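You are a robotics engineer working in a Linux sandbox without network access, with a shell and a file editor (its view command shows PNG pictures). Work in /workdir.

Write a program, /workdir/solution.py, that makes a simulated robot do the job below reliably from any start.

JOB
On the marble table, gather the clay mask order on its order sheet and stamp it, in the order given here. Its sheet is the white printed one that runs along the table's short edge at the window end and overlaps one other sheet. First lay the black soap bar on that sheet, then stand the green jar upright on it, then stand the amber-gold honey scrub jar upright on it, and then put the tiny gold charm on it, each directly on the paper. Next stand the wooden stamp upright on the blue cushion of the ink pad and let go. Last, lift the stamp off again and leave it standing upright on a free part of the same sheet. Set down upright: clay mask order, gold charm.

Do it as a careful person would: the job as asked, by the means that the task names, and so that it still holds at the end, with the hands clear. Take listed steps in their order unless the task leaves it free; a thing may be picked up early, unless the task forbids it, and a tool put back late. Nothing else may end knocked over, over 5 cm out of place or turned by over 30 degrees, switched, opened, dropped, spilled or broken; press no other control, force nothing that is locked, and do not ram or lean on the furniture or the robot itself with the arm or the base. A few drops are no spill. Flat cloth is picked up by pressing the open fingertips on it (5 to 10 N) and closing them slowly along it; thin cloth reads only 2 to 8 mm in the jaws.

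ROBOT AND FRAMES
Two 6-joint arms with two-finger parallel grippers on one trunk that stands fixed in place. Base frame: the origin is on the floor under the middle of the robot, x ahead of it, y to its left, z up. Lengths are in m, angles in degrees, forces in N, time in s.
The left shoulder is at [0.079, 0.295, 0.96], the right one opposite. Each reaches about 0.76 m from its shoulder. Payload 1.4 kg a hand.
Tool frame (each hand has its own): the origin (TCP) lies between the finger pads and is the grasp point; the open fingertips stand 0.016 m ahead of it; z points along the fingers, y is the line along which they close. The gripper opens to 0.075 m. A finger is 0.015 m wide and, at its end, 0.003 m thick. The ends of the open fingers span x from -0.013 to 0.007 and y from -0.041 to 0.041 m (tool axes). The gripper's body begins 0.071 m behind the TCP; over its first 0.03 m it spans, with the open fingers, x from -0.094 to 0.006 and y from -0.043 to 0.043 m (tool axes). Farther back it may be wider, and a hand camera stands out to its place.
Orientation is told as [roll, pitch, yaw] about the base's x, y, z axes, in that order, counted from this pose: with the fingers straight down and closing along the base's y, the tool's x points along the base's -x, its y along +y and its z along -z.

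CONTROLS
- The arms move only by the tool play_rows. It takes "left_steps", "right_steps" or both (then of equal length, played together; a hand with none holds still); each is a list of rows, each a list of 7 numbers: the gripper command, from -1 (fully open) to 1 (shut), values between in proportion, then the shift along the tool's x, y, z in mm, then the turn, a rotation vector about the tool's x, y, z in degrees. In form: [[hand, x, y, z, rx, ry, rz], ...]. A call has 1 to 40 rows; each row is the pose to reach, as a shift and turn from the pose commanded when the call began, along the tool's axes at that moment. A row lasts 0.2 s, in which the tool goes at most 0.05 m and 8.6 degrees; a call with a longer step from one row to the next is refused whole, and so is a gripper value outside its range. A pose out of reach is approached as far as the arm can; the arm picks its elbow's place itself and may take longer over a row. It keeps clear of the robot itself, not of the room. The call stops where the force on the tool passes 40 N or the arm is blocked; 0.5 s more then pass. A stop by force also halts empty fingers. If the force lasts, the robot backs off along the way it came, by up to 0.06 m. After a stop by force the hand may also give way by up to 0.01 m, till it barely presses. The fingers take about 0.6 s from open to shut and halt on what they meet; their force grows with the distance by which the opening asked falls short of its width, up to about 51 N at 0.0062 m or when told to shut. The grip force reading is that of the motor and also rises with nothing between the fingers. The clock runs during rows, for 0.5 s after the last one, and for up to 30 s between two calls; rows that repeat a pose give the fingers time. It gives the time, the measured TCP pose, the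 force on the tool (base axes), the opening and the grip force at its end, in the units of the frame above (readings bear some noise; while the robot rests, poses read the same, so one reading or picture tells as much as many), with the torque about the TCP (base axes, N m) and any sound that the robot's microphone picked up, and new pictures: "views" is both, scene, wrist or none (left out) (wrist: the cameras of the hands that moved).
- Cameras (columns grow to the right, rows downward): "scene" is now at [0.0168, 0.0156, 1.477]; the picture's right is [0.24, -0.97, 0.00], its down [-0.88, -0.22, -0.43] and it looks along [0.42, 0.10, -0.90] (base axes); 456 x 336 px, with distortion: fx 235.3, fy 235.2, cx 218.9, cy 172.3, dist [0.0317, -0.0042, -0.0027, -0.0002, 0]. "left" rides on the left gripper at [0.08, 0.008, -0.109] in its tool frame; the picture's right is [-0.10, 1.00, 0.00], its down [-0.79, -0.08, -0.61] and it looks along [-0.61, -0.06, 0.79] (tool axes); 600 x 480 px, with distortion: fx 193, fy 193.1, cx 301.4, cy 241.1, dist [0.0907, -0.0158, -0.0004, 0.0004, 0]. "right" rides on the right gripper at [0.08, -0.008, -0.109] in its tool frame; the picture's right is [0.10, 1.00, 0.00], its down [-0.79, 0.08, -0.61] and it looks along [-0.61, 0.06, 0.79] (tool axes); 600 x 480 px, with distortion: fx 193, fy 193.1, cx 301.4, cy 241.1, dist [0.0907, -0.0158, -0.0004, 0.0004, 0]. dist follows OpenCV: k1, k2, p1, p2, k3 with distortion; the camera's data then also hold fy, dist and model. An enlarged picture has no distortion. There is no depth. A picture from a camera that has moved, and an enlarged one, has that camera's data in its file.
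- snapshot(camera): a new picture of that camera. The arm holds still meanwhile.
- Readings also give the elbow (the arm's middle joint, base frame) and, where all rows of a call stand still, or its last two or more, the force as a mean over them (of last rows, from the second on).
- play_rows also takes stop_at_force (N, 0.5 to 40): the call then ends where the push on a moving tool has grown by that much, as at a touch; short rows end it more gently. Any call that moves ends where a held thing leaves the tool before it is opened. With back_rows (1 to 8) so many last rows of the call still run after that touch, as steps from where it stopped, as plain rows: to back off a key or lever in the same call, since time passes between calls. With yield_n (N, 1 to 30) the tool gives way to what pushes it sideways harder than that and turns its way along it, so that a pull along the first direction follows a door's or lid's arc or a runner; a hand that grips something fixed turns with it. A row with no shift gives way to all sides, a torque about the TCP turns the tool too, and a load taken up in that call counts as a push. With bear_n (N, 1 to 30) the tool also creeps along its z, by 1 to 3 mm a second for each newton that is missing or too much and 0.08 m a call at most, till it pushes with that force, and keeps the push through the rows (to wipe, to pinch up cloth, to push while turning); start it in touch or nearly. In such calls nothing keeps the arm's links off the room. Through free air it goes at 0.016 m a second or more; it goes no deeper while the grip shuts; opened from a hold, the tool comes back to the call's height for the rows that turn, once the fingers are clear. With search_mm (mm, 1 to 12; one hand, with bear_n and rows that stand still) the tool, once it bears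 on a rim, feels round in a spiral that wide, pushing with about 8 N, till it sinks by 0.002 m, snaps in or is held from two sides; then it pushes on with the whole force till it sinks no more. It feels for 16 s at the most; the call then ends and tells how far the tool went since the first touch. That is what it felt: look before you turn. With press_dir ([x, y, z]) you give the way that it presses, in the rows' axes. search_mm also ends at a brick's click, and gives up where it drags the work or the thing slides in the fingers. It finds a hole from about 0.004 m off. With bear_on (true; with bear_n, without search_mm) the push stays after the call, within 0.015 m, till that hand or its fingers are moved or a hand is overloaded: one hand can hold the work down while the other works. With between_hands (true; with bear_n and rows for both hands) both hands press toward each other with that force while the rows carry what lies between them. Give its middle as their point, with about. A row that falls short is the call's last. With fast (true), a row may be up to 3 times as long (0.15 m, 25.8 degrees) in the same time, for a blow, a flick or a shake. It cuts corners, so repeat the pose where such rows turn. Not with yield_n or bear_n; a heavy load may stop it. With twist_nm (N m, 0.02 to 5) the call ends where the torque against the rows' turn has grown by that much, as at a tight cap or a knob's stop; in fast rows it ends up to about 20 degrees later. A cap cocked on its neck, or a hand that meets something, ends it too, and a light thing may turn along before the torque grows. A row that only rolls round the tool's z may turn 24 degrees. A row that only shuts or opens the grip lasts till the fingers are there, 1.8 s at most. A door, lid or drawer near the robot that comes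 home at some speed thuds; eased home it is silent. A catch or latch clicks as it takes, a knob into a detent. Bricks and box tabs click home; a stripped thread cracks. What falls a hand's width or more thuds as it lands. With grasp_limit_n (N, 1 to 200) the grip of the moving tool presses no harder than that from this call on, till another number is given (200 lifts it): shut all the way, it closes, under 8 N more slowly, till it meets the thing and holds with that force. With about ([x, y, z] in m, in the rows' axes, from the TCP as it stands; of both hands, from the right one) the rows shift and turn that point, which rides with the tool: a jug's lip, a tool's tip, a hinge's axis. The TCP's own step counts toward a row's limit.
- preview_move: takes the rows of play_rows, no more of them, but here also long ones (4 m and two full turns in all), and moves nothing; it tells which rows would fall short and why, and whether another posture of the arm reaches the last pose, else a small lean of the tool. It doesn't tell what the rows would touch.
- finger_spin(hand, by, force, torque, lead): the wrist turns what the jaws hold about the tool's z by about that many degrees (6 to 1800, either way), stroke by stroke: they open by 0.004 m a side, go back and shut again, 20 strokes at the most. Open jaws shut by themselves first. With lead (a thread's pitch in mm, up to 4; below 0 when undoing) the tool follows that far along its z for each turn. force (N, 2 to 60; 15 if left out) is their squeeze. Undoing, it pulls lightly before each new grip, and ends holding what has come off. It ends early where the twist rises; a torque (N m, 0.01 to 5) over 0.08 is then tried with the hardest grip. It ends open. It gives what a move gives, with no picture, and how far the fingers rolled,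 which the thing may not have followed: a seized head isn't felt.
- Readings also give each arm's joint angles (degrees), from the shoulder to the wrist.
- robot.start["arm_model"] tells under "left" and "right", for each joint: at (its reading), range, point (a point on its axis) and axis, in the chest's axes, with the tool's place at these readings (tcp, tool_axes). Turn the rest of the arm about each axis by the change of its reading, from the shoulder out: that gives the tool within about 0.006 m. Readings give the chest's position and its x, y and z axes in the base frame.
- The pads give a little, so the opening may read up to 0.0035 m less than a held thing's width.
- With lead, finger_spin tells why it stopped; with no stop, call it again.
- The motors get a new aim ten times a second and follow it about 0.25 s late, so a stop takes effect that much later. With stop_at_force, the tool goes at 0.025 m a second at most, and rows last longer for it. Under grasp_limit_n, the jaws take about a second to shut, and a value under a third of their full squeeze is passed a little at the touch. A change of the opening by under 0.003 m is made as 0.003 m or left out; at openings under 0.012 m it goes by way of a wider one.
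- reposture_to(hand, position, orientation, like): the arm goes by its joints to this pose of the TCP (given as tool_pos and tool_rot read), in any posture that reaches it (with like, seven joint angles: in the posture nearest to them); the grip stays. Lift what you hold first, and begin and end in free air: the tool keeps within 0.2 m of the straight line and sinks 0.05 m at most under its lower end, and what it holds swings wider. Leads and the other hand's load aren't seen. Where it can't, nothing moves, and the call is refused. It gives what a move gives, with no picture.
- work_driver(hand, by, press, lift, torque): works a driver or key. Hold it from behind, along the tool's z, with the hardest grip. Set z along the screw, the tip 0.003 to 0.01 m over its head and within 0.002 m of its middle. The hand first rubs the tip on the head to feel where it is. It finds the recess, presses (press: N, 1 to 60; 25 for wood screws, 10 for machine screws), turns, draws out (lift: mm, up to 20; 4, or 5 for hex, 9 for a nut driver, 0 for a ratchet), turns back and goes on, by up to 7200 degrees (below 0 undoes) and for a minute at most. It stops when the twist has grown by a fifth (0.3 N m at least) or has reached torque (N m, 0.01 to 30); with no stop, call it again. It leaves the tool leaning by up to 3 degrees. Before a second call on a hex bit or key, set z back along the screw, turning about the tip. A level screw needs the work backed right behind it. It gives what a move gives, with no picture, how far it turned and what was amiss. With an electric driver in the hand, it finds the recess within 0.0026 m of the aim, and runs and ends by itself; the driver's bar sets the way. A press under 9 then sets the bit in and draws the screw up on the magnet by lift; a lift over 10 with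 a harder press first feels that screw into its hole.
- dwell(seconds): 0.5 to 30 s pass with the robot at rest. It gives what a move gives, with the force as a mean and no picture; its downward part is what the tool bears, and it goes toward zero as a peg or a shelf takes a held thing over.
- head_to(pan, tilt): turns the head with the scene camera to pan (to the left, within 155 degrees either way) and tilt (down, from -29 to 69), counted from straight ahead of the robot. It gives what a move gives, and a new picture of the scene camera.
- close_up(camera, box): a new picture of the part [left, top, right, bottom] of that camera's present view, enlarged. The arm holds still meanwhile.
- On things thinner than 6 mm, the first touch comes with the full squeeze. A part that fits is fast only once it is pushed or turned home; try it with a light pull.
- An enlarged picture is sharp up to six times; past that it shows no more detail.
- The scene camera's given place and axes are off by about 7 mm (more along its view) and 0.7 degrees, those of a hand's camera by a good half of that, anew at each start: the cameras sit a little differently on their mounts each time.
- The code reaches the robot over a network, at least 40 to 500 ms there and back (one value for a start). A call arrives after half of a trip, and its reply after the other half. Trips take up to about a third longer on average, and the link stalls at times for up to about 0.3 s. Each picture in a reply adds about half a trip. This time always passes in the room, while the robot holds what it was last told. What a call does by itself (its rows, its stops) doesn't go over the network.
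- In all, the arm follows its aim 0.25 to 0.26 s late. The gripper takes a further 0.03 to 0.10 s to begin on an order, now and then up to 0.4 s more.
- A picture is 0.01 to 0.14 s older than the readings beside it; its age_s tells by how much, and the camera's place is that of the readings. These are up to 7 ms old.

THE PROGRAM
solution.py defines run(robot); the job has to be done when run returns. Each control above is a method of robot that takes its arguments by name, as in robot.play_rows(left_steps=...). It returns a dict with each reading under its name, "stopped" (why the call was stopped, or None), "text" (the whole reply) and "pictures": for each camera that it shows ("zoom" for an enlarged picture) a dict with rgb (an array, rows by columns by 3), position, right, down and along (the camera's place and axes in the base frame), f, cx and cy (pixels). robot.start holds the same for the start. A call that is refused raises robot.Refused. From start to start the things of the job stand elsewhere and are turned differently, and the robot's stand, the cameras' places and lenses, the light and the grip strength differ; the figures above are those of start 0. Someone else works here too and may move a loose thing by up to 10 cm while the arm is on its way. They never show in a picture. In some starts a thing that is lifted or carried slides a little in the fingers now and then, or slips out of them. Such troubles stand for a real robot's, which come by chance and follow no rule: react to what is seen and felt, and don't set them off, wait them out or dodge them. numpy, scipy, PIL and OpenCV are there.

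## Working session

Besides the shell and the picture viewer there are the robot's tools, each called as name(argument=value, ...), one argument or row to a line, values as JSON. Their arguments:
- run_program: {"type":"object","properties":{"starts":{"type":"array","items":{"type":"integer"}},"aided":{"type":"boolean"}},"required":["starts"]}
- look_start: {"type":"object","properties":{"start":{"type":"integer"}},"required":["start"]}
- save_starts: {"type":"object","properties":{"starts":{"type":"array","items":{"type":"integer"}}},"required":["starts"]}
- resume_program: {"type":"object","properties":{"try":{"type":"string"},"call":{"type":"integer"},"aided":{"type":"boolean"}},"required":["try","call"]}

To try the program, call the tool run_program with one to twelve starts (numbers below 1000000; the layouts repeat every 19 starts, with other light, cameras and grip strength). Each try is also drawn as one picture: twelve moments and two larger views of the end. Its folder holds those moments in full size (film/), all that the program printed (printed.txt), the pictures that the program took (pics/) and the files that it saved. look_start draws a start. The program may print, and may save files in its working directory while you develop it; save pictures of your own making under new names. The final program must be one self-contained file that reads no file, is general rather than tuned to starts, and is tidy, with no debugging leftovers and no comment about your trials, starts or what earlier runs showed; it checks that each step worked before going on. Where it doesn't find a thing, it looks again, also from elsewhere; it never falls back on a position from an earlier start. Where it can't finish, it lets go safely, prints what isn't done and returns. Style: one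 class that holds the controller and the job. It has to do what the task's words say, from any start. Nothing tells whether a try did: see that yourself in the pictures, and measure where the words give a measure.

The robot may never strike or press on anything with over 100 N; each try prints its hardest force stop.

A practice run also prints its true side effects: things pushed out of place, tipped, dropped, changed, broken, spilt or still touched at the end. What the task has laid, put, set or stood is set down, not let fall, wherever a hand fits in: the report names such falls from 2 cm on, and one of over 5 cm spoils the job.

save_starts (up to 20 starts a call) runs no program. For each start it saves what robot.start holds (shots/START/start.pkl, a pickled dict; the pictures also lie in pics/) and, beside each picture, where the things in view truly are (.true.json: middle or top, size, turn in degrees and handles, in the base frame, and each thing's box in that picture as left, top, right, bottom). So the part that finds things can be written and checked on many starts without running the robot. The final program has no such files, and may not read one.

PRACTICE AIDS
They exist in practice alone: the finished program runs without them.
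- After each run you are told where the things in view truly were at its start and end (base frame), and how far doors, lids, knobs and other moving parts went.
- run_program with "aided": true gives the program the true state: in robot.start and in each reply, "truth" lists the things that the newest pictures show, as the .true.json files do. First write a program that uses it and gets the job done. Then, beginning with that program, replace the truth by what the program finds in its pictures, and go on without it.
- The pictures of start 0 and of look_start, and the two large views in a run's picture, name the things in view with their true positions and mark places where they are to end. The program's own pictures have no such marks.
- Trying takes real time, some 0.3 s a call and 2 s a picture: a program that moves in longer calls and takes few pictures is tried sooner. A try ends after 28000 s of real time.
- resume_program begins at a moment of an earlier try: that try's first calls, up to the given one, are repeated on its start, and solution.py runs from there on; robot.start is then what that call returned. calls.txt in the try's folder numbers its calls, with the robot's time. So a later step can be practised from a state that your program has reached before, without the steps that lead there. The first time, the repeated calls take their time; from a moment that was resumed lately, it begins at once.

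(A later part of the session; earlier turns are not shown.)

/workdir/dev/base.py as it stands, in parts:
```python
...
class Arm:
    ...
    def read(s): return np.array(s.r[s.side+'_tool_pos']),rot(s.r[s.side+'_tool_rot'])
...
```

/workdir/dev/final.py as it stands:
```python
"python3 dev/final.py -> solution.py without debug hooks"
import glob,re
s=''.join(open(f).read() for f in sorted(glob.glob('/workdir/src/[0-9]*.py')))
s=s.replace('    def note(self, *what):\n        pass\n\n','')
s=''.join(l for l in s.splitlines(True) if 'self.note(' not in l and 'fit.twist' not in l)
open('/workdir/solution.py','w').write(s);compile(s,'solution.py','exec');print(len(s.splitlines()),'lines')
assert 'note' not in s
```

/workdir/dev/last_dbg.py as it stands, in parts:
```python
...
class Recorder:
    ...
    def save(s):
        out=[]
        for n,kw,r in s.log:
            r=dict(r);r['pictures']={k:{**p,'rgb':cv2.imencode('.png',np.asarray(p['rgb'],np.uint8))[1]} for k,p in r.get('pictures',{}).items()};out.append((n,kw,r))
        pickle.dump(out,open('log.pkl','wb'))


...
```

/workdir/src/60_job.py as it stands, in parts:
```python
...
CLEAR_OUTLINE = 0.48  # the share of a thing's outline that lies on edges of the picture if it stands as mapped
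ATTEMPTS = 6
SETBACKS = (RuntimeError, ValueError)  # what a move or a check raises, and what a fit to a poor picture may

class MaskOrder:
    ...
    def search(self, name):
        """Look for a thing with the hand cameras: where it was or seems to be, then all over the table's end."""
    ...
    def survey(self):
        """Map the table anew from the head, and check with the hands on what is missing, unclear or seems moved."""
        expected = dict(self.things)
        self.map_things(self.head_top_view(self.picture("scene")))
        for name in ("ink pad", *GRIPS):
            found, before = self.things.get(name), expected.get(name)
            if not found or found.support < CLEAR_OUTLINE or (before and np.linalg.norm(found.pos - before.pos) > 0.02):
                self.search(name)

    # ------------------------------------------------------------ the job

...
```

View /workdir/v/a.png

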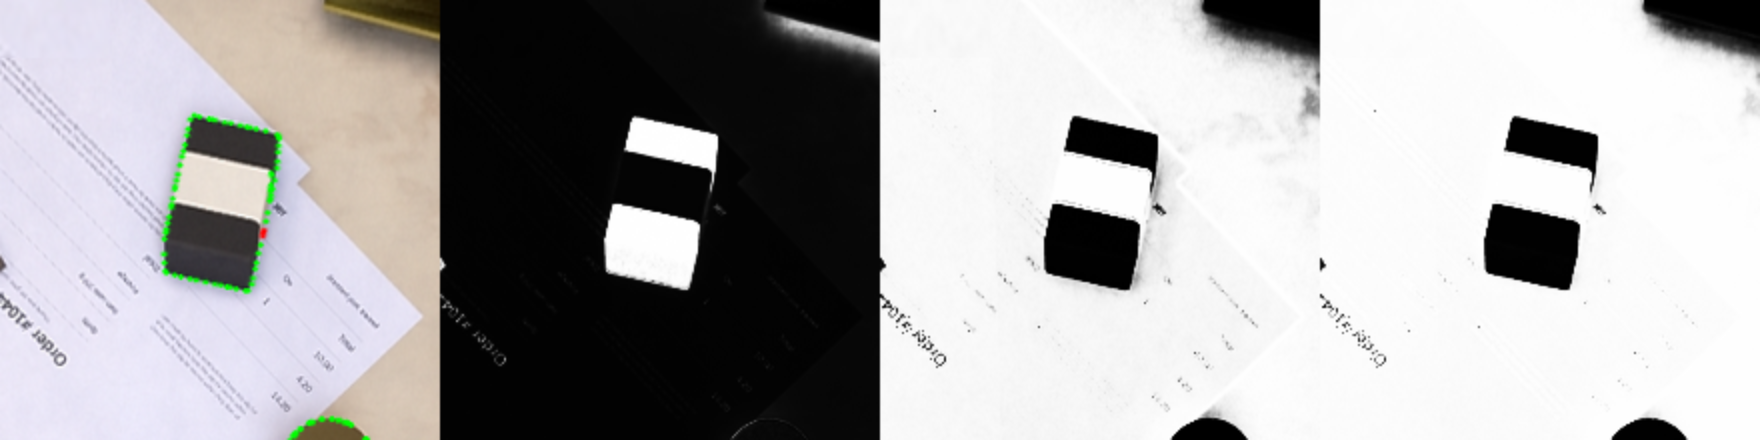

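```bash
cd /workdir; ls runs/079_start247/pics/*.png | xargs -n1 basename | grep -v zoom | tr '\n' ' '; python3 - <<'EOF'
from PIL import Image,ImageDraw
fs=['245','251','254','257','260','263','266','270','274','277','294','298','301','306','309','313']
W=Image.new('RGB',(1800,1200))
for i,f in enumerate(fs):
    im=Image.open(f'runs/079_start243/pics/{f}_right.png').convert('RGB').crop((225,170,375,270)).resize((450,300),Image.BICUBIC)
    ImageDraw.Draw(im).text((4,4),f,fill='red');W.paste(im,((i%4)*450,(i//4)*300))
W.save('v/m243.png')
EOF
cat dev/charmlog.sh
```

```text
000_left.png 000_right.png 000_scene.png 006_scene.png 013_left.png 015_left.png 018_left.png 023_right.png 025_right.png 028_right.png 031_scene.png 038_right.png 040_right.png 045_right.png 050_right.png 070_scene.png 077_left.png 079_left.png 084_left.png 088_left.png 100_scene.png 107_left.png 109_left.png 113_left.png 119_left.png 132_scene.png 139_right.png 141_right.png 144_right.png 148_right.png 150_right.png 153_right.png 155_right.png 159_right.png 161_right.png 164_right.png 166_right.png 169_right.png 172_right.png 175_right.png 177_right.png 180_right.png 183_right.png 193_scene.png 199_right.png 202_right.png 205_right.png 210_right.png 223_scene.png 229_left.png 233_left.png 235_left.png 239_left.png 243_left.png 255_scene.png 261_left.png 265_left.png 267_left.png 271_left.png 275_left.png 286_scene.png 292_left.png for r in "$@"; do echo "== $r"; awk '/PLAN charm/{p=1} /PLAN stamp/{p=0} p' runs/$r/notes.txt | grep -v MAP | sed -E 's/(table|order|other|place|soap|green|amber|cream|stamp|ink p) [0-9.]+\/[0-9]+ ?//g; s/ F \[[^]]*\]//' | cut -c1-120 | grep -e 'at charm' -e PLAN -e 'not' -e "don't" -e grip -e "look" | awk '/look/{l=$0;sub(/.*charm/,"charm",l);next} /at charm|not/{print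 l " || " $0;next}{print}' | sed 's/  */ /g'; done
```

View /workdir/v/m243.png

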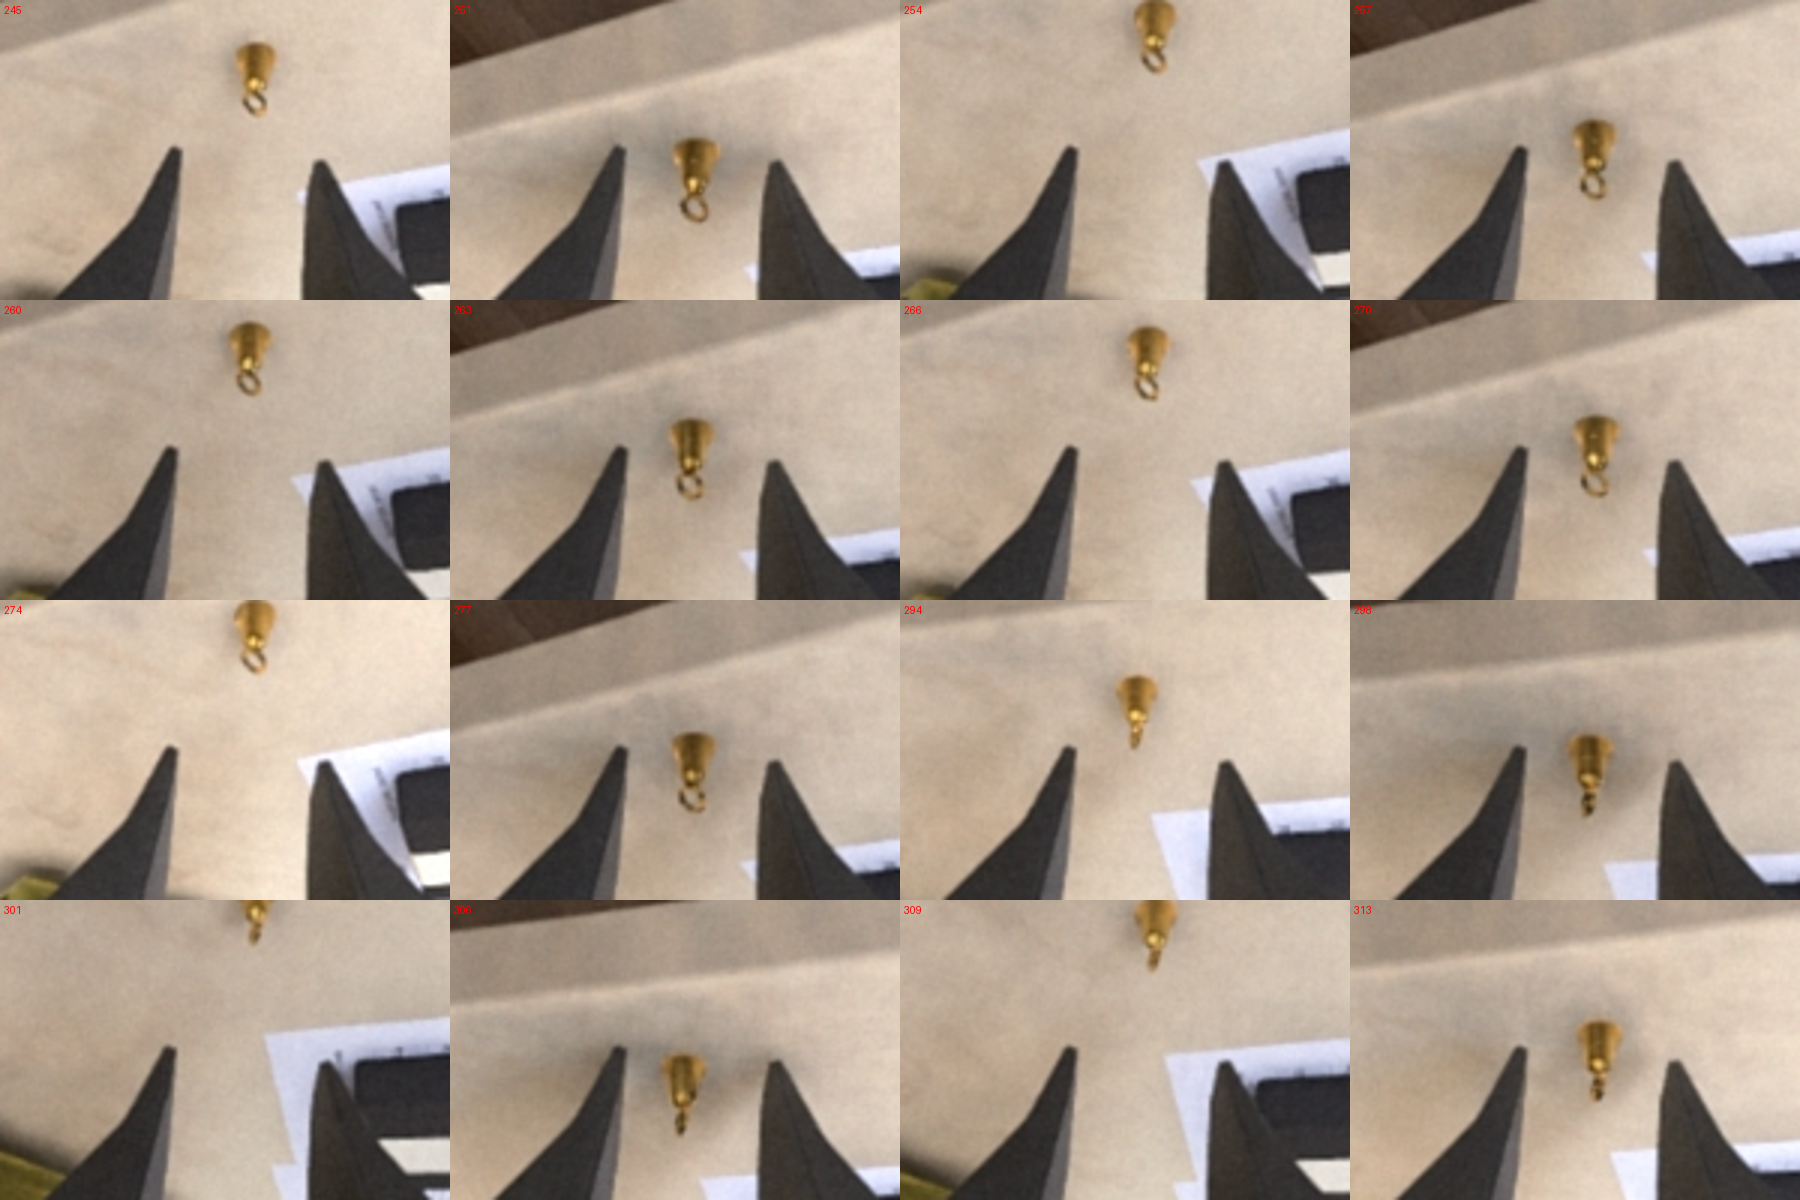

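```bash
cd /workdir; python3 - <<'EOF'
f='src/60_job.py';s=open(f).read()
old='''            found, before = self.things.get(name), expected.get(name)
            if not found or found.support < CLEAR_OUTLINE or (before and np.linalg.norm(found.pos - before.pos) > 0.02):
                self.search(name)
'''
new='''            found, before = self.things.get(name), expected.get(name)
            moved = found and before and np.linalg.norm(found.pos - before.pos) > 0.02
            if not found or found.support < (SURE_OUTLINE if moved else CLEAR_OUTLINE) or (moved and name == "charm"):
                self.search(name)
'''
assert old in s;s=s.replace(old,new)
s=s.replace('''ATTEMPTS = 6
''','''SURE_OUTLINE = 0.8  # the share that needs no second look, except for the charm, which any glint may resemble
ATTEMPTS = 6
''')
open(f,'w').write(s)
EOF
python3 dev/final.py; cp solution.py dev/solution_v089.py
```

```text
1459 lines
```

run_program(
  starts=[249,250,251,252,253,254,255,256,257,258,259,260],
  aided=false,
)

```text
start 249: the program ran to its end; ended at 414 s after 204 calls; force stops 0; side effects: none; picture: runs/089_start249/film.png
truly, at the start (base frame, m): soap bar middle [0.664, -0.206, 0.772], turned -65.0 degrees; clay mask order sheet middle [0.599, 0.056, 0.76], its own corners [[0.571, 0.236, 0.76], [0.42, 0.09, 0.76], [0.626, -0.123, 0.76], [0.777, 0.022, 0.76]], 100% lying open; clay mask jar middle [0.495, -0.056, 0.784], turned -135.0 degrees; scrub jar middle [0.431, 0.007, 0.786], turned -135.0 degrees; small gold charm middle [0.573, -0.119, 0.769], turned 159.0 degrees; rubber stamp middle [0.467, 0.273, 0.798], turned -117.0 degrees; ink pad top [0.335, 0.134, 0.774], turned -139.0 degrees; ink pad middle [0.359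, 0.106, 0.768], turned -139.0 degrees; jar lid middle [0.431, 0.007, 0.809], turned -135.0 degrees; jar lid middle [0.495, -0.056, 0.805], turned -135.0 degrees; jar lid middle [0.491, 0.371, 0.807], turned -120.0 degrees; cream jar middle [0.491, 0.371, 0.785], turned -120.0 degrees
truly, at the end (base frame, m): soap bar middle [0.625, -0.036, 0.772], turned -24.0 degrees; clay mask order sheet middle [0.599, 0.056, 0.76], its own corners [[0.572, 0.235, 0.76], [0.42, 0.09, 0.76], [0.627, -0.124, 0.76], [0.778, 0.021, 0.76]], 100% lying open; clay mask jar middle [0.514, 0.108, 0.785], turned -128.0 degrees; scrub jar middle [0.577, 0.168, 0.787], turned -113.0 degrees; rubber stamp middle [0.538, 0.051, 0.799], turned -156.0 degrees; ink pad top [0.336, 0.133, 0.774], turned -139.0 degrees; jar lid middle [0.491, 0.371, 0.807], turned -120.0 degrees; cream jar middle [0.491, 0.371, 0.785], turned -120.0 degrees

start 250: the program ran to its end; ended at 479 s after 233 calls; force stops 0; side effects: none; picture: runs/089_start250/film.png
truly, at the start (base frame, m): soap bar middle [0.72, -0.178, 0.772], turned 8.0 degrees; clay mask order sheet middle [0.634, 0.092, 0.76], its own corners [[0.607, 0.272, 0.76], [0.455, 0.126, 0.76], [0.662, -0.088, 0.76], [0.813, 0.058, 0.76]], 100% lying open; clay mask jar middle [0.53, -0.021, 0.784], turned -135.0 degrees; scrub jar middle [0.467, 0.043, 0.786], turned -135.0 degrees; rubber stamp middle [0.449, 0.303, 0.798], turned 62.0 degrees; ink pad top [0.371, 0.23, 0.774], turned -145.0 degrees; ink pad middle [0.392, 0.201, 0.768], turned -145.0 degrees; jar lid middle [0.467, 0.043, 0.809], turned -135.0 degrees; jar lid middle [0.53, -0.021, 0.805], turned -135.0 degrees; jar lid middle [0.527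, 0.407, 0.807], turned -120.0 degrees; cream jar middle [0.527, 0.407, 0.785], turned -120.0 degrees
truly, at the end (base frame, m): soap bar middle [0.656, -0.001, 0.772], turned 40.0 degrees; clay mask order sheet middle [0.634, 0.092, 0.76], its own corners [[0.606, 0.272, 0.76], [0.456, 0.125, 0.76], [0.662, -0.088, 0.76], [0.813, 0.058, 0.76]], 100% lying open; clay mask jar middle [0.603, 0.059, 0.785], turned -132.0 degrees; scrub jar middle [0.602, 0.195, 0.787], turned -121.0 degrees; small gold charm middle [0.499, 0.13, 0.77], turned -91.0 degrees; rubber stamp middle [0.538, 0.118, 0.799], turned 55.0 degrees; ink pad top [0.37, 0.23, 0.774], turned -145.0 degrees; jar lid middle [0.527, 0.407, 0.807], turned -120.0 degrees; cream jar middle [0.527, 0.407, 0.785], turned -120.0 degrees; ink pad middle [0.391, 0.201, 0.768], turned -145.0 degrees
Setback: the soap is not where it was.

start 251: the program ran to its end; ended at 359 s after 193 calls; force stops 0; side effects: none; picture: runs/089_start251/film.png
truly, at the start (base frame, m): soap bar middle [0.655, -0.261, 0.772], turned 16.0 degrees; clay mask order sheet middle [0.599, -0.014, 0.76], its own corners [[0.571, 0.165, 0.76], [0.42, 0.02, 0.76], [0.626, -0.194, 0.76], [0.777, -0.048, 0.76]], 100% lying open; clay mask jar middle [0.495, -0.127, 0.784], turned -135.0 degrees; scrub jar middle [0.431, -0.064, 0.786], turned -135.0 degrees; small gold charm middle [0.591, -0.211, 0.769], turned 27.0 degrees; rubber stamp middle [0.44, 0.136, 0.798], turned 131.0 degrees; ink pad top [0.286, 0.147, 0.774], turned -149.0 degrees; ink pad middle [0.304, 0.116, 0.768], turned -149.0 degrees; jar lid middle [0.431, -0.064, 0.809], turned -135.0 degrees; jar lid middle [0.491, 0.301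, 0.807], turned -120.0 degrees; cream jar middle [0.491, 0.301, 0.785], turned -120.0 degrees; jar lid middle [0.495, -0.127, 0.805], turned -135.0 degrees
truly, at the end (base frame, m): soap bar middle [0.627, -0.102, 0.772], turned 46.0 degrees; clay mask order sheet middle [0.599, -0.015, 0.76], its own corners [[0.569, 0.165, 0.76], [0.42, 0.017, 0.76], [0.629, -0.194, 0.76], [0.778, -0.046, 0.76]], 100% lying open; clay mask jar middle [0.547, -0.029, 0.785], turned -113.0 degrees; scrub jar middle [0.563, 0.089, 0.787], turned -121.0 degrees; small gold charm middle [0.497, 0.056, 0.77], turned 37.0 degrees; rubber stamp middle [0.505, 0.009, 0.799], turned -141.0 degrees; ink pad top [0.285, 0.147, 0.774], turned -149.0 degrees; jar lid middle [0.491, 0.301, 0.807], turned -120.0 degrees; cream jar middle [0.491, 0.301, 0.785], turned -120.0 degrees; ink pad middle [0.304, 0.116, 0.768], turned -149.0 degrees

start 252: the program ran to its end; ended at 407 s after 217 calls; force stops 0; side effects: none; picture: runs/089_start252/film.png
truly, at the start (base frame, m): soap bar middle [0.66, -0.247, 0.772], turned -30.0 degrees; clay mask order sheet middle [0.563, 0.021, 0.76], its own corners [[0.536, 0.201, 0.76], [0.385, 0.055, 0.76], [0.591, -0.159, 0.76], [0.742, -0.013, 0.76]], 100% lying open; clay mask jar middle [0.46, -0.092, 0.784], turned -135.0 degrees; scrub jar middle [0.396, -0.028, 0.786], turned -135.0 degrees; small gold charm middle [0.539, -0.173, 0.769], turned 177.0 degrees; rubber stamp middle [0.469, 0.21, 0.798], turned -58.0 degrees; ink pad top [0.286, 0.047, 0.774], turned -45.0 degrees; ink pad middle [0.312, 0.073, 0.768], turned -45.0 degrees; jar lid middle [0.396, -0.028, 0.809], turned -135.0 degrees; jar lid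 middle [0.456, 0.336, 0.807], turned -120.0 degrees; jar lid middle [0.46, -0.092, 0.805], turned -135.0 degrees; cream jar middle [0.456, 0.336, 0.785], turned -120.0 degrees
truly, at the end (base frame, m): soap bar middle [0.593, -0.072, 0.772], turned -34.0 degrees; clay mask order sheet middle [0.562, 0.022, 0.76], its own corners [[0.543, 0.203, 0.76], [0.385, 0.064, 0.76], [0.582, -0.159, 0.76], [0.739, -0.02, 0.76]], 100% lying open; clay mask jar middle [0.519, -0.002, 0.785], turned -123.0 degrees; scrub jar middle [0.527, 0.117, 0.787], turned -115.0 degrees; small gold charm middle [0.443, 0.047, 0.77], turned -156.0 degrees; rubber stamp middle [0.471, 0.066, 0.799], turned -50.0 degrees; ink pad top [0.286, 0.047, 0.774], turned -45.0 degrees; jar lid middle [0.456, 0.336, 0.807], turned -120.0 degrees; cream jar middle [0.456, 0.336, 0.785], turned -120.0 degrees
Setback: the right arm didn't get there: stopped in row 7 (right hand): the held thing left the tool; the commanded pose is now the measured one.
Setback: the right arm didn't get there: out of reach.
Setback: the right arm didn't get there: out of reach.
Setback: the right arm didn't get there: out of reach.

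start 253: the program ran to its end; ended at 380 s after 205 calls; force stops 0; side effects: none; picture: runs/089_start253/film.png
truly, at the start (base frame, m): soap bar middle [0.651, -0.211, 0.772], turned 15.0 degrees; clay mask order sheet middle [0.599, 0.056, 0.76], its own corners [[0.571, 0.236, 0.76], [0.42, 0.09, 0.76], [0.626, -0.123, 0.76], [0.777, 0.022, 0.76]], 100% lying open; clay mask jar middle [0.495, -0.056, 0.784], turned -135.0 degrees; scrub jar middle [0.431, 0.007, 0.786], turned -135.0 degrees; small gold charm middle [0.57, -0.116, 0.769], turned 100.0 degrees; rubber stamp middle [0.455, 0.203, 0.798], turned -85.0 degrees; ink pad top [0.331, 0.151, 0.774], turned -146.0 degrees; ink pad middle [0.351, 0.121, 0.768], turned -146.0 degrees; jar lid middle [0.431, 0.007, 0.809], turned -135.0 degrees; jar lid middle [0.495, -0.056, 0.805], turned -135.0 degrees; jar lid middle [0.491, 0.371, 0.807], turned -120.0 degrees; cream jar middle [0.491, 0.371, 0.785], turned -120.0 degrees
truly, at the end (base frame, m): soap bar middle [0.63, -0.043, 0.772], turned 41.0 degrees; clay mask order sheet middle [0.599, 0.057, 0.76], its own corners [[0.571, 0.236, 0.76], [0.42, 0.09, 0.76], [0.627, -0.123, 0.76], [0.777, 0.023, 0.76]], 100% lying open; clay mask jar middle [0.567, 0.023, 0.785], turned -130.0 degrees; scrub jar middle [0.565, 0.16, 0.787], turned -118.0 degrees; small gold charm middle [0.481, 0.091, 0.77], turned 98.0 degrees; rubber stamp middle [0.522, 0.067, 0.799], turned -138.0 degrees; ink pad top [0.331, 0.151, 0.774], turned -146.0 degrees; jar lid middle [0.491, 0.371, 0.807], turned -120.0 degrees; cream jar middle [0.491, 0.371, 0.785], turned -120.0 degrees
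Setback: the charm is not where it was.

start 254: the program ran to its end; ended at 464 s after 215 calls; force stops 0; side effects: none; picture: runs/089_start254/film.png
truly, at the start (base frame, m): soap bar middle [0.506, -0.24, 0.772], turned -39.0 degrees; clay mask order sheet middle [0.663, 0.016, 0.76], its own corners [[0.771, 0.163, 0.76], [0.561, 0.167, 0.76], [0.555, -0.13, 0.76], [0.765, -0.134, 0.76]], 100% lying open; clay mask jar middle [0.51, 0.01, 0.784], turned 180.0 degrees; scrub jar middle [0.51, 0.1, 0.786], turned 180.0 degrees; small gold charm middle [0.514, -0.124, 0.769], turned 69.0 degrees; rubber stamp middle [0.663, 0.288, 0.798], turned -142.0 degrees; ink pad top [0.519, 0.244, 0.774], turned -10.0 degrees; jar lid middle [0.51, 0.1, 0.809], turned 180.0 degrees; ink pad middle [0.525, 0.28, 0.768], turned -10.0 degrees; jar lid middle [0.51, 0.01, 0.805], turned 180.0 degrees
truly, at the end (base frame, m): soap bar middle [0.619, -0.083, 0.772], turned -1.0 degrees; clay mask order sheet middle [0.664, 0.019, 0.76], its own corners [[0.775, 0.163, 0.76], [0.565, 0.171, 0.76], [0.553, -0.125, 0.76], [0.763, -0.134, 0.76]], 100% lying open; clay mask jar middle [0.617, 0.011, 0.785], turned 167.0 degrees; scrub jar middle [0.694, 0.114, 0.787], turned -176.0 degrees; small gold charm middle [0.597, 0.083, 0.77], turned 76.0 degrees; rubber stamp middle [0.616, 0.13, 0.799], turned -172.0 degrees; ink pad top [0.519, 0.244, 0.774], turned -10.0 degrees

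start 255: the program ran to its end; ended at 489 s after 214 calls; force stops 0; side effects: none; picture: runs/089_start255/film.png
truly, at the start (base frame, m): soap bar middle [0.711, -0.234, 0.772], turned -50.0 degrees; clay mask order sheet middle [0.599, 0.056, 0.76], its own corners [[0.571, 0.236, 0.76], [0.42, 0.09, 0.76], [0.626, -0.123, 0.76], [0.777, 0.022, 0.76]], 100% lying open; clay mask jar middle [0.495, -0.056, 0.784], turned -135.0 degrees; scrub jar middle [0.431, 0.007, 0.786], turned -135.0 degrees; small gold charm middle [0.557, -0.152, 0.769], turned -59.0 degrees; rubber stamp middle [0.4, 0.296, 0.798], turned 81.0 degrees; ink pad top [0.388, 0.104, 0.774], turned 36.0 degrees; ink pad middle [0.366, 0.133, 0.768], turned 36.0 degrees; jar lid middle [0.431, 0.007, 0.809], turned -135.0 degrees; jar lid middle [0.491, 0.371, 0.807], turned -120.0 degrees; jar lid middle [0.495, -0.056, 0.805], turned -135.0 degrees; cream jar middle [0.491, 0.371, 0.785], turned -120.0 degrees
truly, at the end (base frame, m): soap bar middle [0.629, -0.019, 0.772], turned -32.0 degrees; clay mask order sheet middle [0.599, 0.057, 0.76], its own corners [[0.571, 0.236, 0.76], [0.42, 0.09, 0.76], [0.626, -0.123, 0.76], [0.777, 0.023, 0.76]], 100% lying open; clay mask jar middle [0.546, 0.04, 0.785], turned -121.0 degrees; scrub jar middle [0.567, 0.16, 0.787], turned -117.0 degrees; small gold charm middle [0.621, -0.086, 0.77], turned -27.0 degrees; rubber stamp middle [0.498, 0.091, 0.799], turned 62.0 degrees; ink pad top [0.388, 0.104, 0.774], turned 36.0 degrees; jar lid middle [0.491, 0.371, 0.807], turned -120.0 degrees; cream jar middle [0.491, 0.371, 0.785], turned -120.0 degrees
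Setback: the charm is not where it was.

start 256: the program ran to its end; ended at 366 s after 196 calls; force stops 0; side effects: none; picture: runs/089_start256/film.png
truly, at the start (base frame, m): soap bar middle [0.656, -0.205, 0.772], turned 170.0 degrees; clay mask order sheet middle [0.563, 0.092, 0.76], its own corners [[0.536, 0.271, 0.76], [0.385, 0.126, 0.76], [0.591, -0.088, 0.76], [0.742, 0.058, 0.76]], 100% lying open; clay mask jar middle [0.46, -0.021, 0.784], turned -135.0 degrees; scrub jar middle [0.396, 0.042, 0.786], turned -135.0 degrees; small gold charm middle [0.555, -0.09, 0.769], turned 61.0 degrees; rubber stamp middle [0.367, 0.306, 0.798], turned 80.0 degrees; ink pad top [0.319, 0.156, 0.774], turned 57.0 degrees; ink pad middle [0.289, 0.176, 0.768], turned 57.0 degrees; jar lid middle [0.396, 0.042, 0.809], turned -135.0 degrees; jar lid middle [0.46, -0.021, 0.805], turned -135.0 degrees; jar lid middle [0.456, 0.407, 0.807], turned -120.0 degrees; cream jar middle [0.456, 0.407, 0.785], turned -120.0 degrees
truly, at the end (base frame, m): soap bar middle [0.478, 0.129, 0.772], turned -172.0 degrees; clay mask order sheet middle [0.561, 0.091, 0.76], its own corners [[0.532, 0.271, 0.76], [0.382, 0.124, 0.76], [0.589, -0.089, 0.76], [0.74, 0.058, 0.76]], 100% lying open; clay mask jar middle [0.524, 0.059, 0.785], turned -132.0 degrees; scrub jar middle [0.536, 0.202, 0.787], turned -104.0 degrees; small gold charm middle [0.583, -0.035, 0.77], turned 65.0 degrees; rubber stamp middle [0.572, 0.015, 0.799], turned 43.0 degrees; ink pad top [0.319, 0.156, 0.774], turned 56.0 degrees; jar lid middle [0.456, 0.407, 0.807], turned -120.0 degrees; cream jar middle [0.456, 0.407, 0.785], turned -120.0 degrees; ink pad middle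 [0.289, 0.176, 0.768], turned 56.0 degrees

start 257: the program ran to its end; ended at 373 s after 196 calls; force stops 0; side effects: none; picture: runs/089_start257/film.png
truly, at the start (base frame, m): soap bar middle [0.676, -0.276, 0.772], turned -176.0 degrees; clay mask order sheet middle [0.563, 0.021, 0.76], its own corners [[0.536, 0.201, 0.76], [0.385, 0.055, 0.76], [0.591, -0.159, 0.76], [0.742, -0.013, 0.76]], 100% lying open; clay mask jar middle [0.46, -0.092, 0.784], turned -135.0 degrees; scrub jar middle [0.396, -0.028, 0.786], turned -135.0 degrees; small gold charm middle [0.571, -0.224, 0.769], turned -38.0 degrees; rubber stamp middle [0.46, 0.199, 0.798], turned -129.0 degrees; ink pad top [0.268, 0.114, 0.774], turned -98.0 degrees; ink pad middle [0.304, 0.109, 0.768], turned -98.0 degrees; jar lid middle [0.396, -0.028, 0.809], turned -135.0 degrees; jar lid middle [0.46, -0.092, 0.805], turned -135.0 degrees; jar lid middle [0.456, 0.336, 0.807], turned -120.0 degrees; cream jar middle [0.456, 0.336, 0.785], turned -120.0 degrees; bath salts order sheet middle [0.715, 0.09, 0.76], its own corners [[0.681, -0.089, 0.76], [0.894, 0.117, 0.76], [0.749, 0.268, 0.76], [0.535, 0.062, 0.76]], 100% lying open
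truly, at the end (base frame, m): soap bar middle [0.596, -0.071, 0.772], turned 152.0 degrees; clay mask order sheet middle [0.563, 0.02, 0.76], its own corners [[0.534, 0.199, 0.76], [0.384, 0.053, 0.76], [0.591, -0.16, 0.76], [0.742, -0.013, 0.76]], 100% lying open; clay mask jar middle [0.519, -0.005, 0.785], turned -135.0 degrees; scrub jar middle [0.529, 0.122, 0.787], turned -113.0 degrees; small gold charm middle [0.434, 0.046, 0.77], turned -8.0 degrees; rubber stamp middle [0.469, 0.064, 0.799], turned -75.0 degrees; ink pad top [0.268, 0.114, 0.774], turned -98.0 degrees; jar lid middle [0.456, 0.336, 0.807], turned -120.0 degrees; cream jar middle [0.456, 0.336, 0.785], turned -120.0 degrees; ink pad middle [0.304, 0.109, 0.768], turned -98.0 degrees

start 258: the program ran to its end; ended at 423 s after 197 calls; force stops 0; side effects: none; picture: runs/089_start258/film.png
truly, at the start (base frame, m): soap bar middle [0.536, -0.241, 0.772], turned 91.0 degrees; clay mask order sheet middle [0.663, 0.016, 0.76], its own corners [[0.771, 0.163, 0.76], [0.561, 0.167, 0.76], [0.555, -0.13, 0.76], [0.765, -0.134, 0.76]], 100% lying open; clay mask jar middle [0.51, 0.01, 0.784], turned 180.0 degrees; scrub jar middle [0.51, 0.1, 0.786], turned 180.0 degrees; rubber stamp middle [0.661, 0.266, 0.798], turned -63.0 degrees; ink pad top [0.502, 0.305, 0.774], turned -76.0 degrees; jar lid middle [0.51, 0.1, 0.809], turned 180.0 degrees; jar lid middle [0.51, 0.01, 0.805], turned 180.0 degrees; ink pad middle [0.537, 0.314, 0.768], turned -76.0 degrees
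truly, at the end (base frame, m): soap bar middle [0.611, -0.078, 0.772], turned -4.0 degrees; clay mask order sheet middle [0.663, 0.016, 0.76], its own corners [[0.771, 0.162, 0.76], [0.561, 0.167, 0.76], [0.554, -0.13, 0.76], [0.764, -0.135, 0.76]], 100% lying open; clay mask jar middle [0.618, 0.102, 0.785], turned -155.0 degrees; scrub jar middle [0.691, 0.114, 0.787], turned 178.0 degrees; small gold charm middle [0.593, 0.01, 0.77], turned 120.0 degrees; rubber stamp middle [0.628, 0.017, 0.799], turned -79.0 degrees; ink pad top [0.504, 0.306, 0.774], turned -76.0 degrees; ink pad middle [0.539, 0.314, 0.768], turned -76.0 degrees

start 259: the program ran to its end; ended at 343 s after 193 calls; force stops 0; side effects: none; picture: runs/089_start259/film.png
truly, at the start (base frame, m): soap bar middle [0.712, -0.252, 0.772], turned 60.0 degrees; clay mask order sheet middle [0.599, 0.056, 0.76], its own corners [[0.571, 0.236, 0.76], [0.42, 0.09, 0.76], [0.626, -0.123, 0.76], [0.777, 0.022, 0.76]], 100% lying open; clay mask jar middle [0.495, -0.056, 0.784], turned -135.0 degrees; scrub jar middle [0.431, 0.007, 0.786], turned -135.0 degrees; small gold charm middle [0.576, -0.153, 0.769], turned 102.0 degrees; rubber stamp middle [0.448, 0.255, 0.798], turned -92.0 degrees; ink pad top [0.349, 0.146, 0.774], turned -135.0 degrees; ink pad middle [0.374, 0.12, 0.768], turned -135.0 degrees; jar lid middle [0.431, 0.007, 0.809], turned -135.0 degrees; jar lid middle [0.491, 0.371, 0.807], turned -120.0 degrees; cream jar middle [0.491, 0.371, 0.785], turned -120.0 degrees; jar lid middle [0.495, -0.056, 0.805], turned -135.0 degrees
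truly, at the end (base frame, m): soap bar middle [0.629, -0.041, 0.772], turned 48.0 degrees; clay mask order sheet middle [0.599, 0.056, 0.76], its own corners [[0.571, 0.236, 0.76], [0.42, 0.09, 0.76], [0.626, -0.123, 0.76], [0.777, 0.022, 0.76]], 100% lying open; clay mask jar middle [0.571, 0.016, 0.785], turned -134.0 degrees; scrub jar middle [0.577, 0.168, 0.787], turned -120.0 degrees; small gold charm middle [0.496, 0.059, 0.77], turned 102.0 degrees; rubber stamp middle [0.514, 0.109, 0.799], turned -107.0 degrees; ink pad top [0.349, 0.146, 0.774], turned -135.0 degrees; jar lid middle [0.491, 0.371, 0.807], turned -120.0 degrees; cream jar middle [0.491, 0.371, 0.785], turned -120.0 degrees

start 260: the program ran to its end; ended at 340 s after 189 calls; force stops 0; side effects: none; picture: runs/089_start260/film.png
truly, at the start (base frame, m): soap bar middle [0.638, -0.256, 0.772], turned -93.0 degrees; clay mask order sheet middle [0.563, 0.021, 0.76], its own corners [[0.536, 0.201, 0.76], [0.385, 0.055, 0.76], [0.591, -0.159, 0.76], [0.742, -0.013, 0.76]], 100% lying open; clay mask jar middle [0.46, -0.092, 0.784], turned -135.0 degrees; scrub jar middle [0.396, -0.028, 0.786], turned -135.0 degrees; small gold charm middle [0.542, -0.151, 0.769], turned 60.0 degrees; rubber stamp middle [0.432, 0.158, 0.798], turned -120.0 degrees; ink pad top [0.32, 0.086, 0.774], turned 50.0 degrees; ink pad middle [0.292, 0.109, 0.768], turned 50.0 degrees; jar lid middle [0.396, -0.028, 0.809], turned -135.0 degrees; jar lid middle [0.456, 0.336, 0.807], turned -120.0 degrees; jar lid middle [0.46, -0.092, 0.805], turned -135.0 degrees; cream jar middle [0.456, 0.336, 0.785], turned -120.0 degrees
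truly, at the end (base frame, m): soap bar middle [0.59, -0.069, 0.772], turned -135.0 degrees; clay mask order sheet middle [0.563, 0.022, 0.76], its own corners [[0.539, 0.203, 0.76], [0.385, 0.059, 0.76], [0.588, -0.158, 0.76], [0.741, -0.015, 0.76]], 100% lying open; clay mask jar middle [0.524, -0.008, 0.785], turned -131.0 degrees; scrub jar middle [0.521, 0.119, 0.787], turned -116.0 degrees; small gold charm middle [0.427, 0.059, 0.77], turned 81.0 degrees; rubber stamp middle [0.479, 0.045, 0.799], turned -110.0 degrees; ink pad top [0.319, 0.086, 0.774], turned 50.0 degrees; jar lid middle [0.456, 0.336, 0.807], turned -120.0 degrees; cream jar middle [0.456, 0.336, 0.785], turned -120.0 degrees
Setback: the right arm didn't get there: stopped in row 4 (right hand): the held thing left the tool; the commanded pose is now the measured one.
```

```bash
cd /workdir && diff solution.py dev/solution_v089.py && echo same && ls runs | tail -15 && ls runs/089_start249 runs/089_start249/film runs/089_start249/pics | head -120
```

```text
same
087_start235
087_start243
088_start243
089_start249
089_start250
089_start251
089_start252
089_start253
089_start254
089_start255
089_start256
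089_start257
089_start258
089_start259
089_start260
runs/089_start249:
calls.txt
film
film.png
pics
printed.txt
solution.py

runs/089_start249/film:
00_0s.png
01_32s.png
02_61s.png
03_81s.png
04_112s.png
05_147s.png
06_185s.png
07_223s.png
08_269s.png
09_314s.png
10_362s.png
11_414s.png

runs/089_start249/pics:
000_left.json
000_left.png
000_right.json
000_right.png
000_scene.json
000_scene.png
006_scene.json
006_scene.png
007_zoom.json
007_zoom.png
008_zoom.json
008_zoom.png
009_zoom.json
009_zoom.png
010_zoom.json
010_zoom.png
013_left.json
013_left.png
015_left.json
015_left.png
018_left.json
018_left.png
023_right.json
023_right.png
025_right.json
025_right.png
028_right.json
028_right.png
031_scene.json
031_scene.png
032_zoom.json
032_zoom.png
033_zoom.json
033_zoom.png
034_zoom.json
034_zoom.png
035_zoom.json
035_zoom.png
038_right.json
038_right.png
040_right.json
040_right.png
044_right.json
044_right.png
049_right.json
049_right.png
069_scene.json
069_scene.png
070_zoom.json
070_zoom.png
071_zoom.json
071_zoom.png
072_zoom.json
072_zoom.png
073_zoom.json
073_zoom.png
076_left.json
076_left.png
078_left.json
078_left.png
083_left.json
083_left.png
089_left.json
089_left.png
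101_scene.json
101_scene.png
102_zoom.json
102_zoom.png
103_zoom.json
103_zoom.png
104_zoom.json
104_zoom.png
105_zoom.json
105_zoom.png
108_left.json
108_left.png
110_left.json
110_left.png
114_left.json
114_left.png
120_left.json
120_left.png
132_scene.json
132_scene.png
133_zoom.json
133_zoom.png
134_zoom.json
134_zoom.png
135_zoom.json
135_zoom.png
136_zoom.json
136_zoom.png
139_right.json
139_right.png
141_right.json
141_right.png
145_right.json
```

```bash
cd /workdir && cat runs/089_start252/printed.txt | tail -40; echo ----; tail -60 runs/089_start252/calls.txt | cut -c1-260
```

```text
Setback: the right arm didn't get there: stopped in row 7 (right hand): the held thing left the tool; the commanded pose is now the measured one.
Setback: the right arm didn't get there: out of reach.
Setback: the right arm didn't get there: out of reach.
Setback: the right arm didn't get there: out of reach.
----
158 304.7 s play_rows
159 306.2 s play_rows
160 309.0 s play_rows
161 316.0 s play_rows
162 316.1 s snapshot
163 316.3 s close_up
164 316.5 s close_up
165 316.6 s close_up
166 316.8 s close_up
167 326.5 s play_rows
168 326.6 s snapshot
169 328.7 s play_rows
170 328.9 s snapshot
171 331.2 s play_rows
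172 332.6 s play_rows
173 333.8 s play_rows
174 333.9 s snapshot
175 337.0 s play_rows
176 338.8 s play_rows
177 343.2 s play_rows
178 343.3 s snapshot
179 345.1 s play_rows
180 346.4 s play_rows
181 347.7 s play_rows
182 349.4 s play_rows
183 350.6 s play_rows
184 351.8 s play_rows
185 353.2 s play_rows
186 355.0 s play_rows
187 360.8 s play_rows
188 361.0 s snapshot
189 361.1 s close_up
190 361.4 s close_up
191 361.6 s close_up
192 361.8 s close_up
193 373.0 s play_rows
194 373.1 s snapshot
195 374.7 s play_rows
196 374.8 s snapshot
197 377.1 s play_rows
198 378.5 s play_rows
199 379.7 s play_rows
200 379.9 s snapshot
201 382.8 s play_rows
202 384.4 s play_rows
203 388.0 s play_rows
204 388.2 s snapshot
205 390.1 s play_rows
206 391.4 s play_rows
207 392.6 s play_rows
208 393.8 s play_rows
209 395.0 s play_rows
210 396.4 s play_rows
211 398.6 s play_rows
212 406.1 s play_rows
213 406.2 s snapshot
214 406.3 s close_up
215 406.5 s close_up
216 406.7 s close_up
217 406.8 s close_up
```

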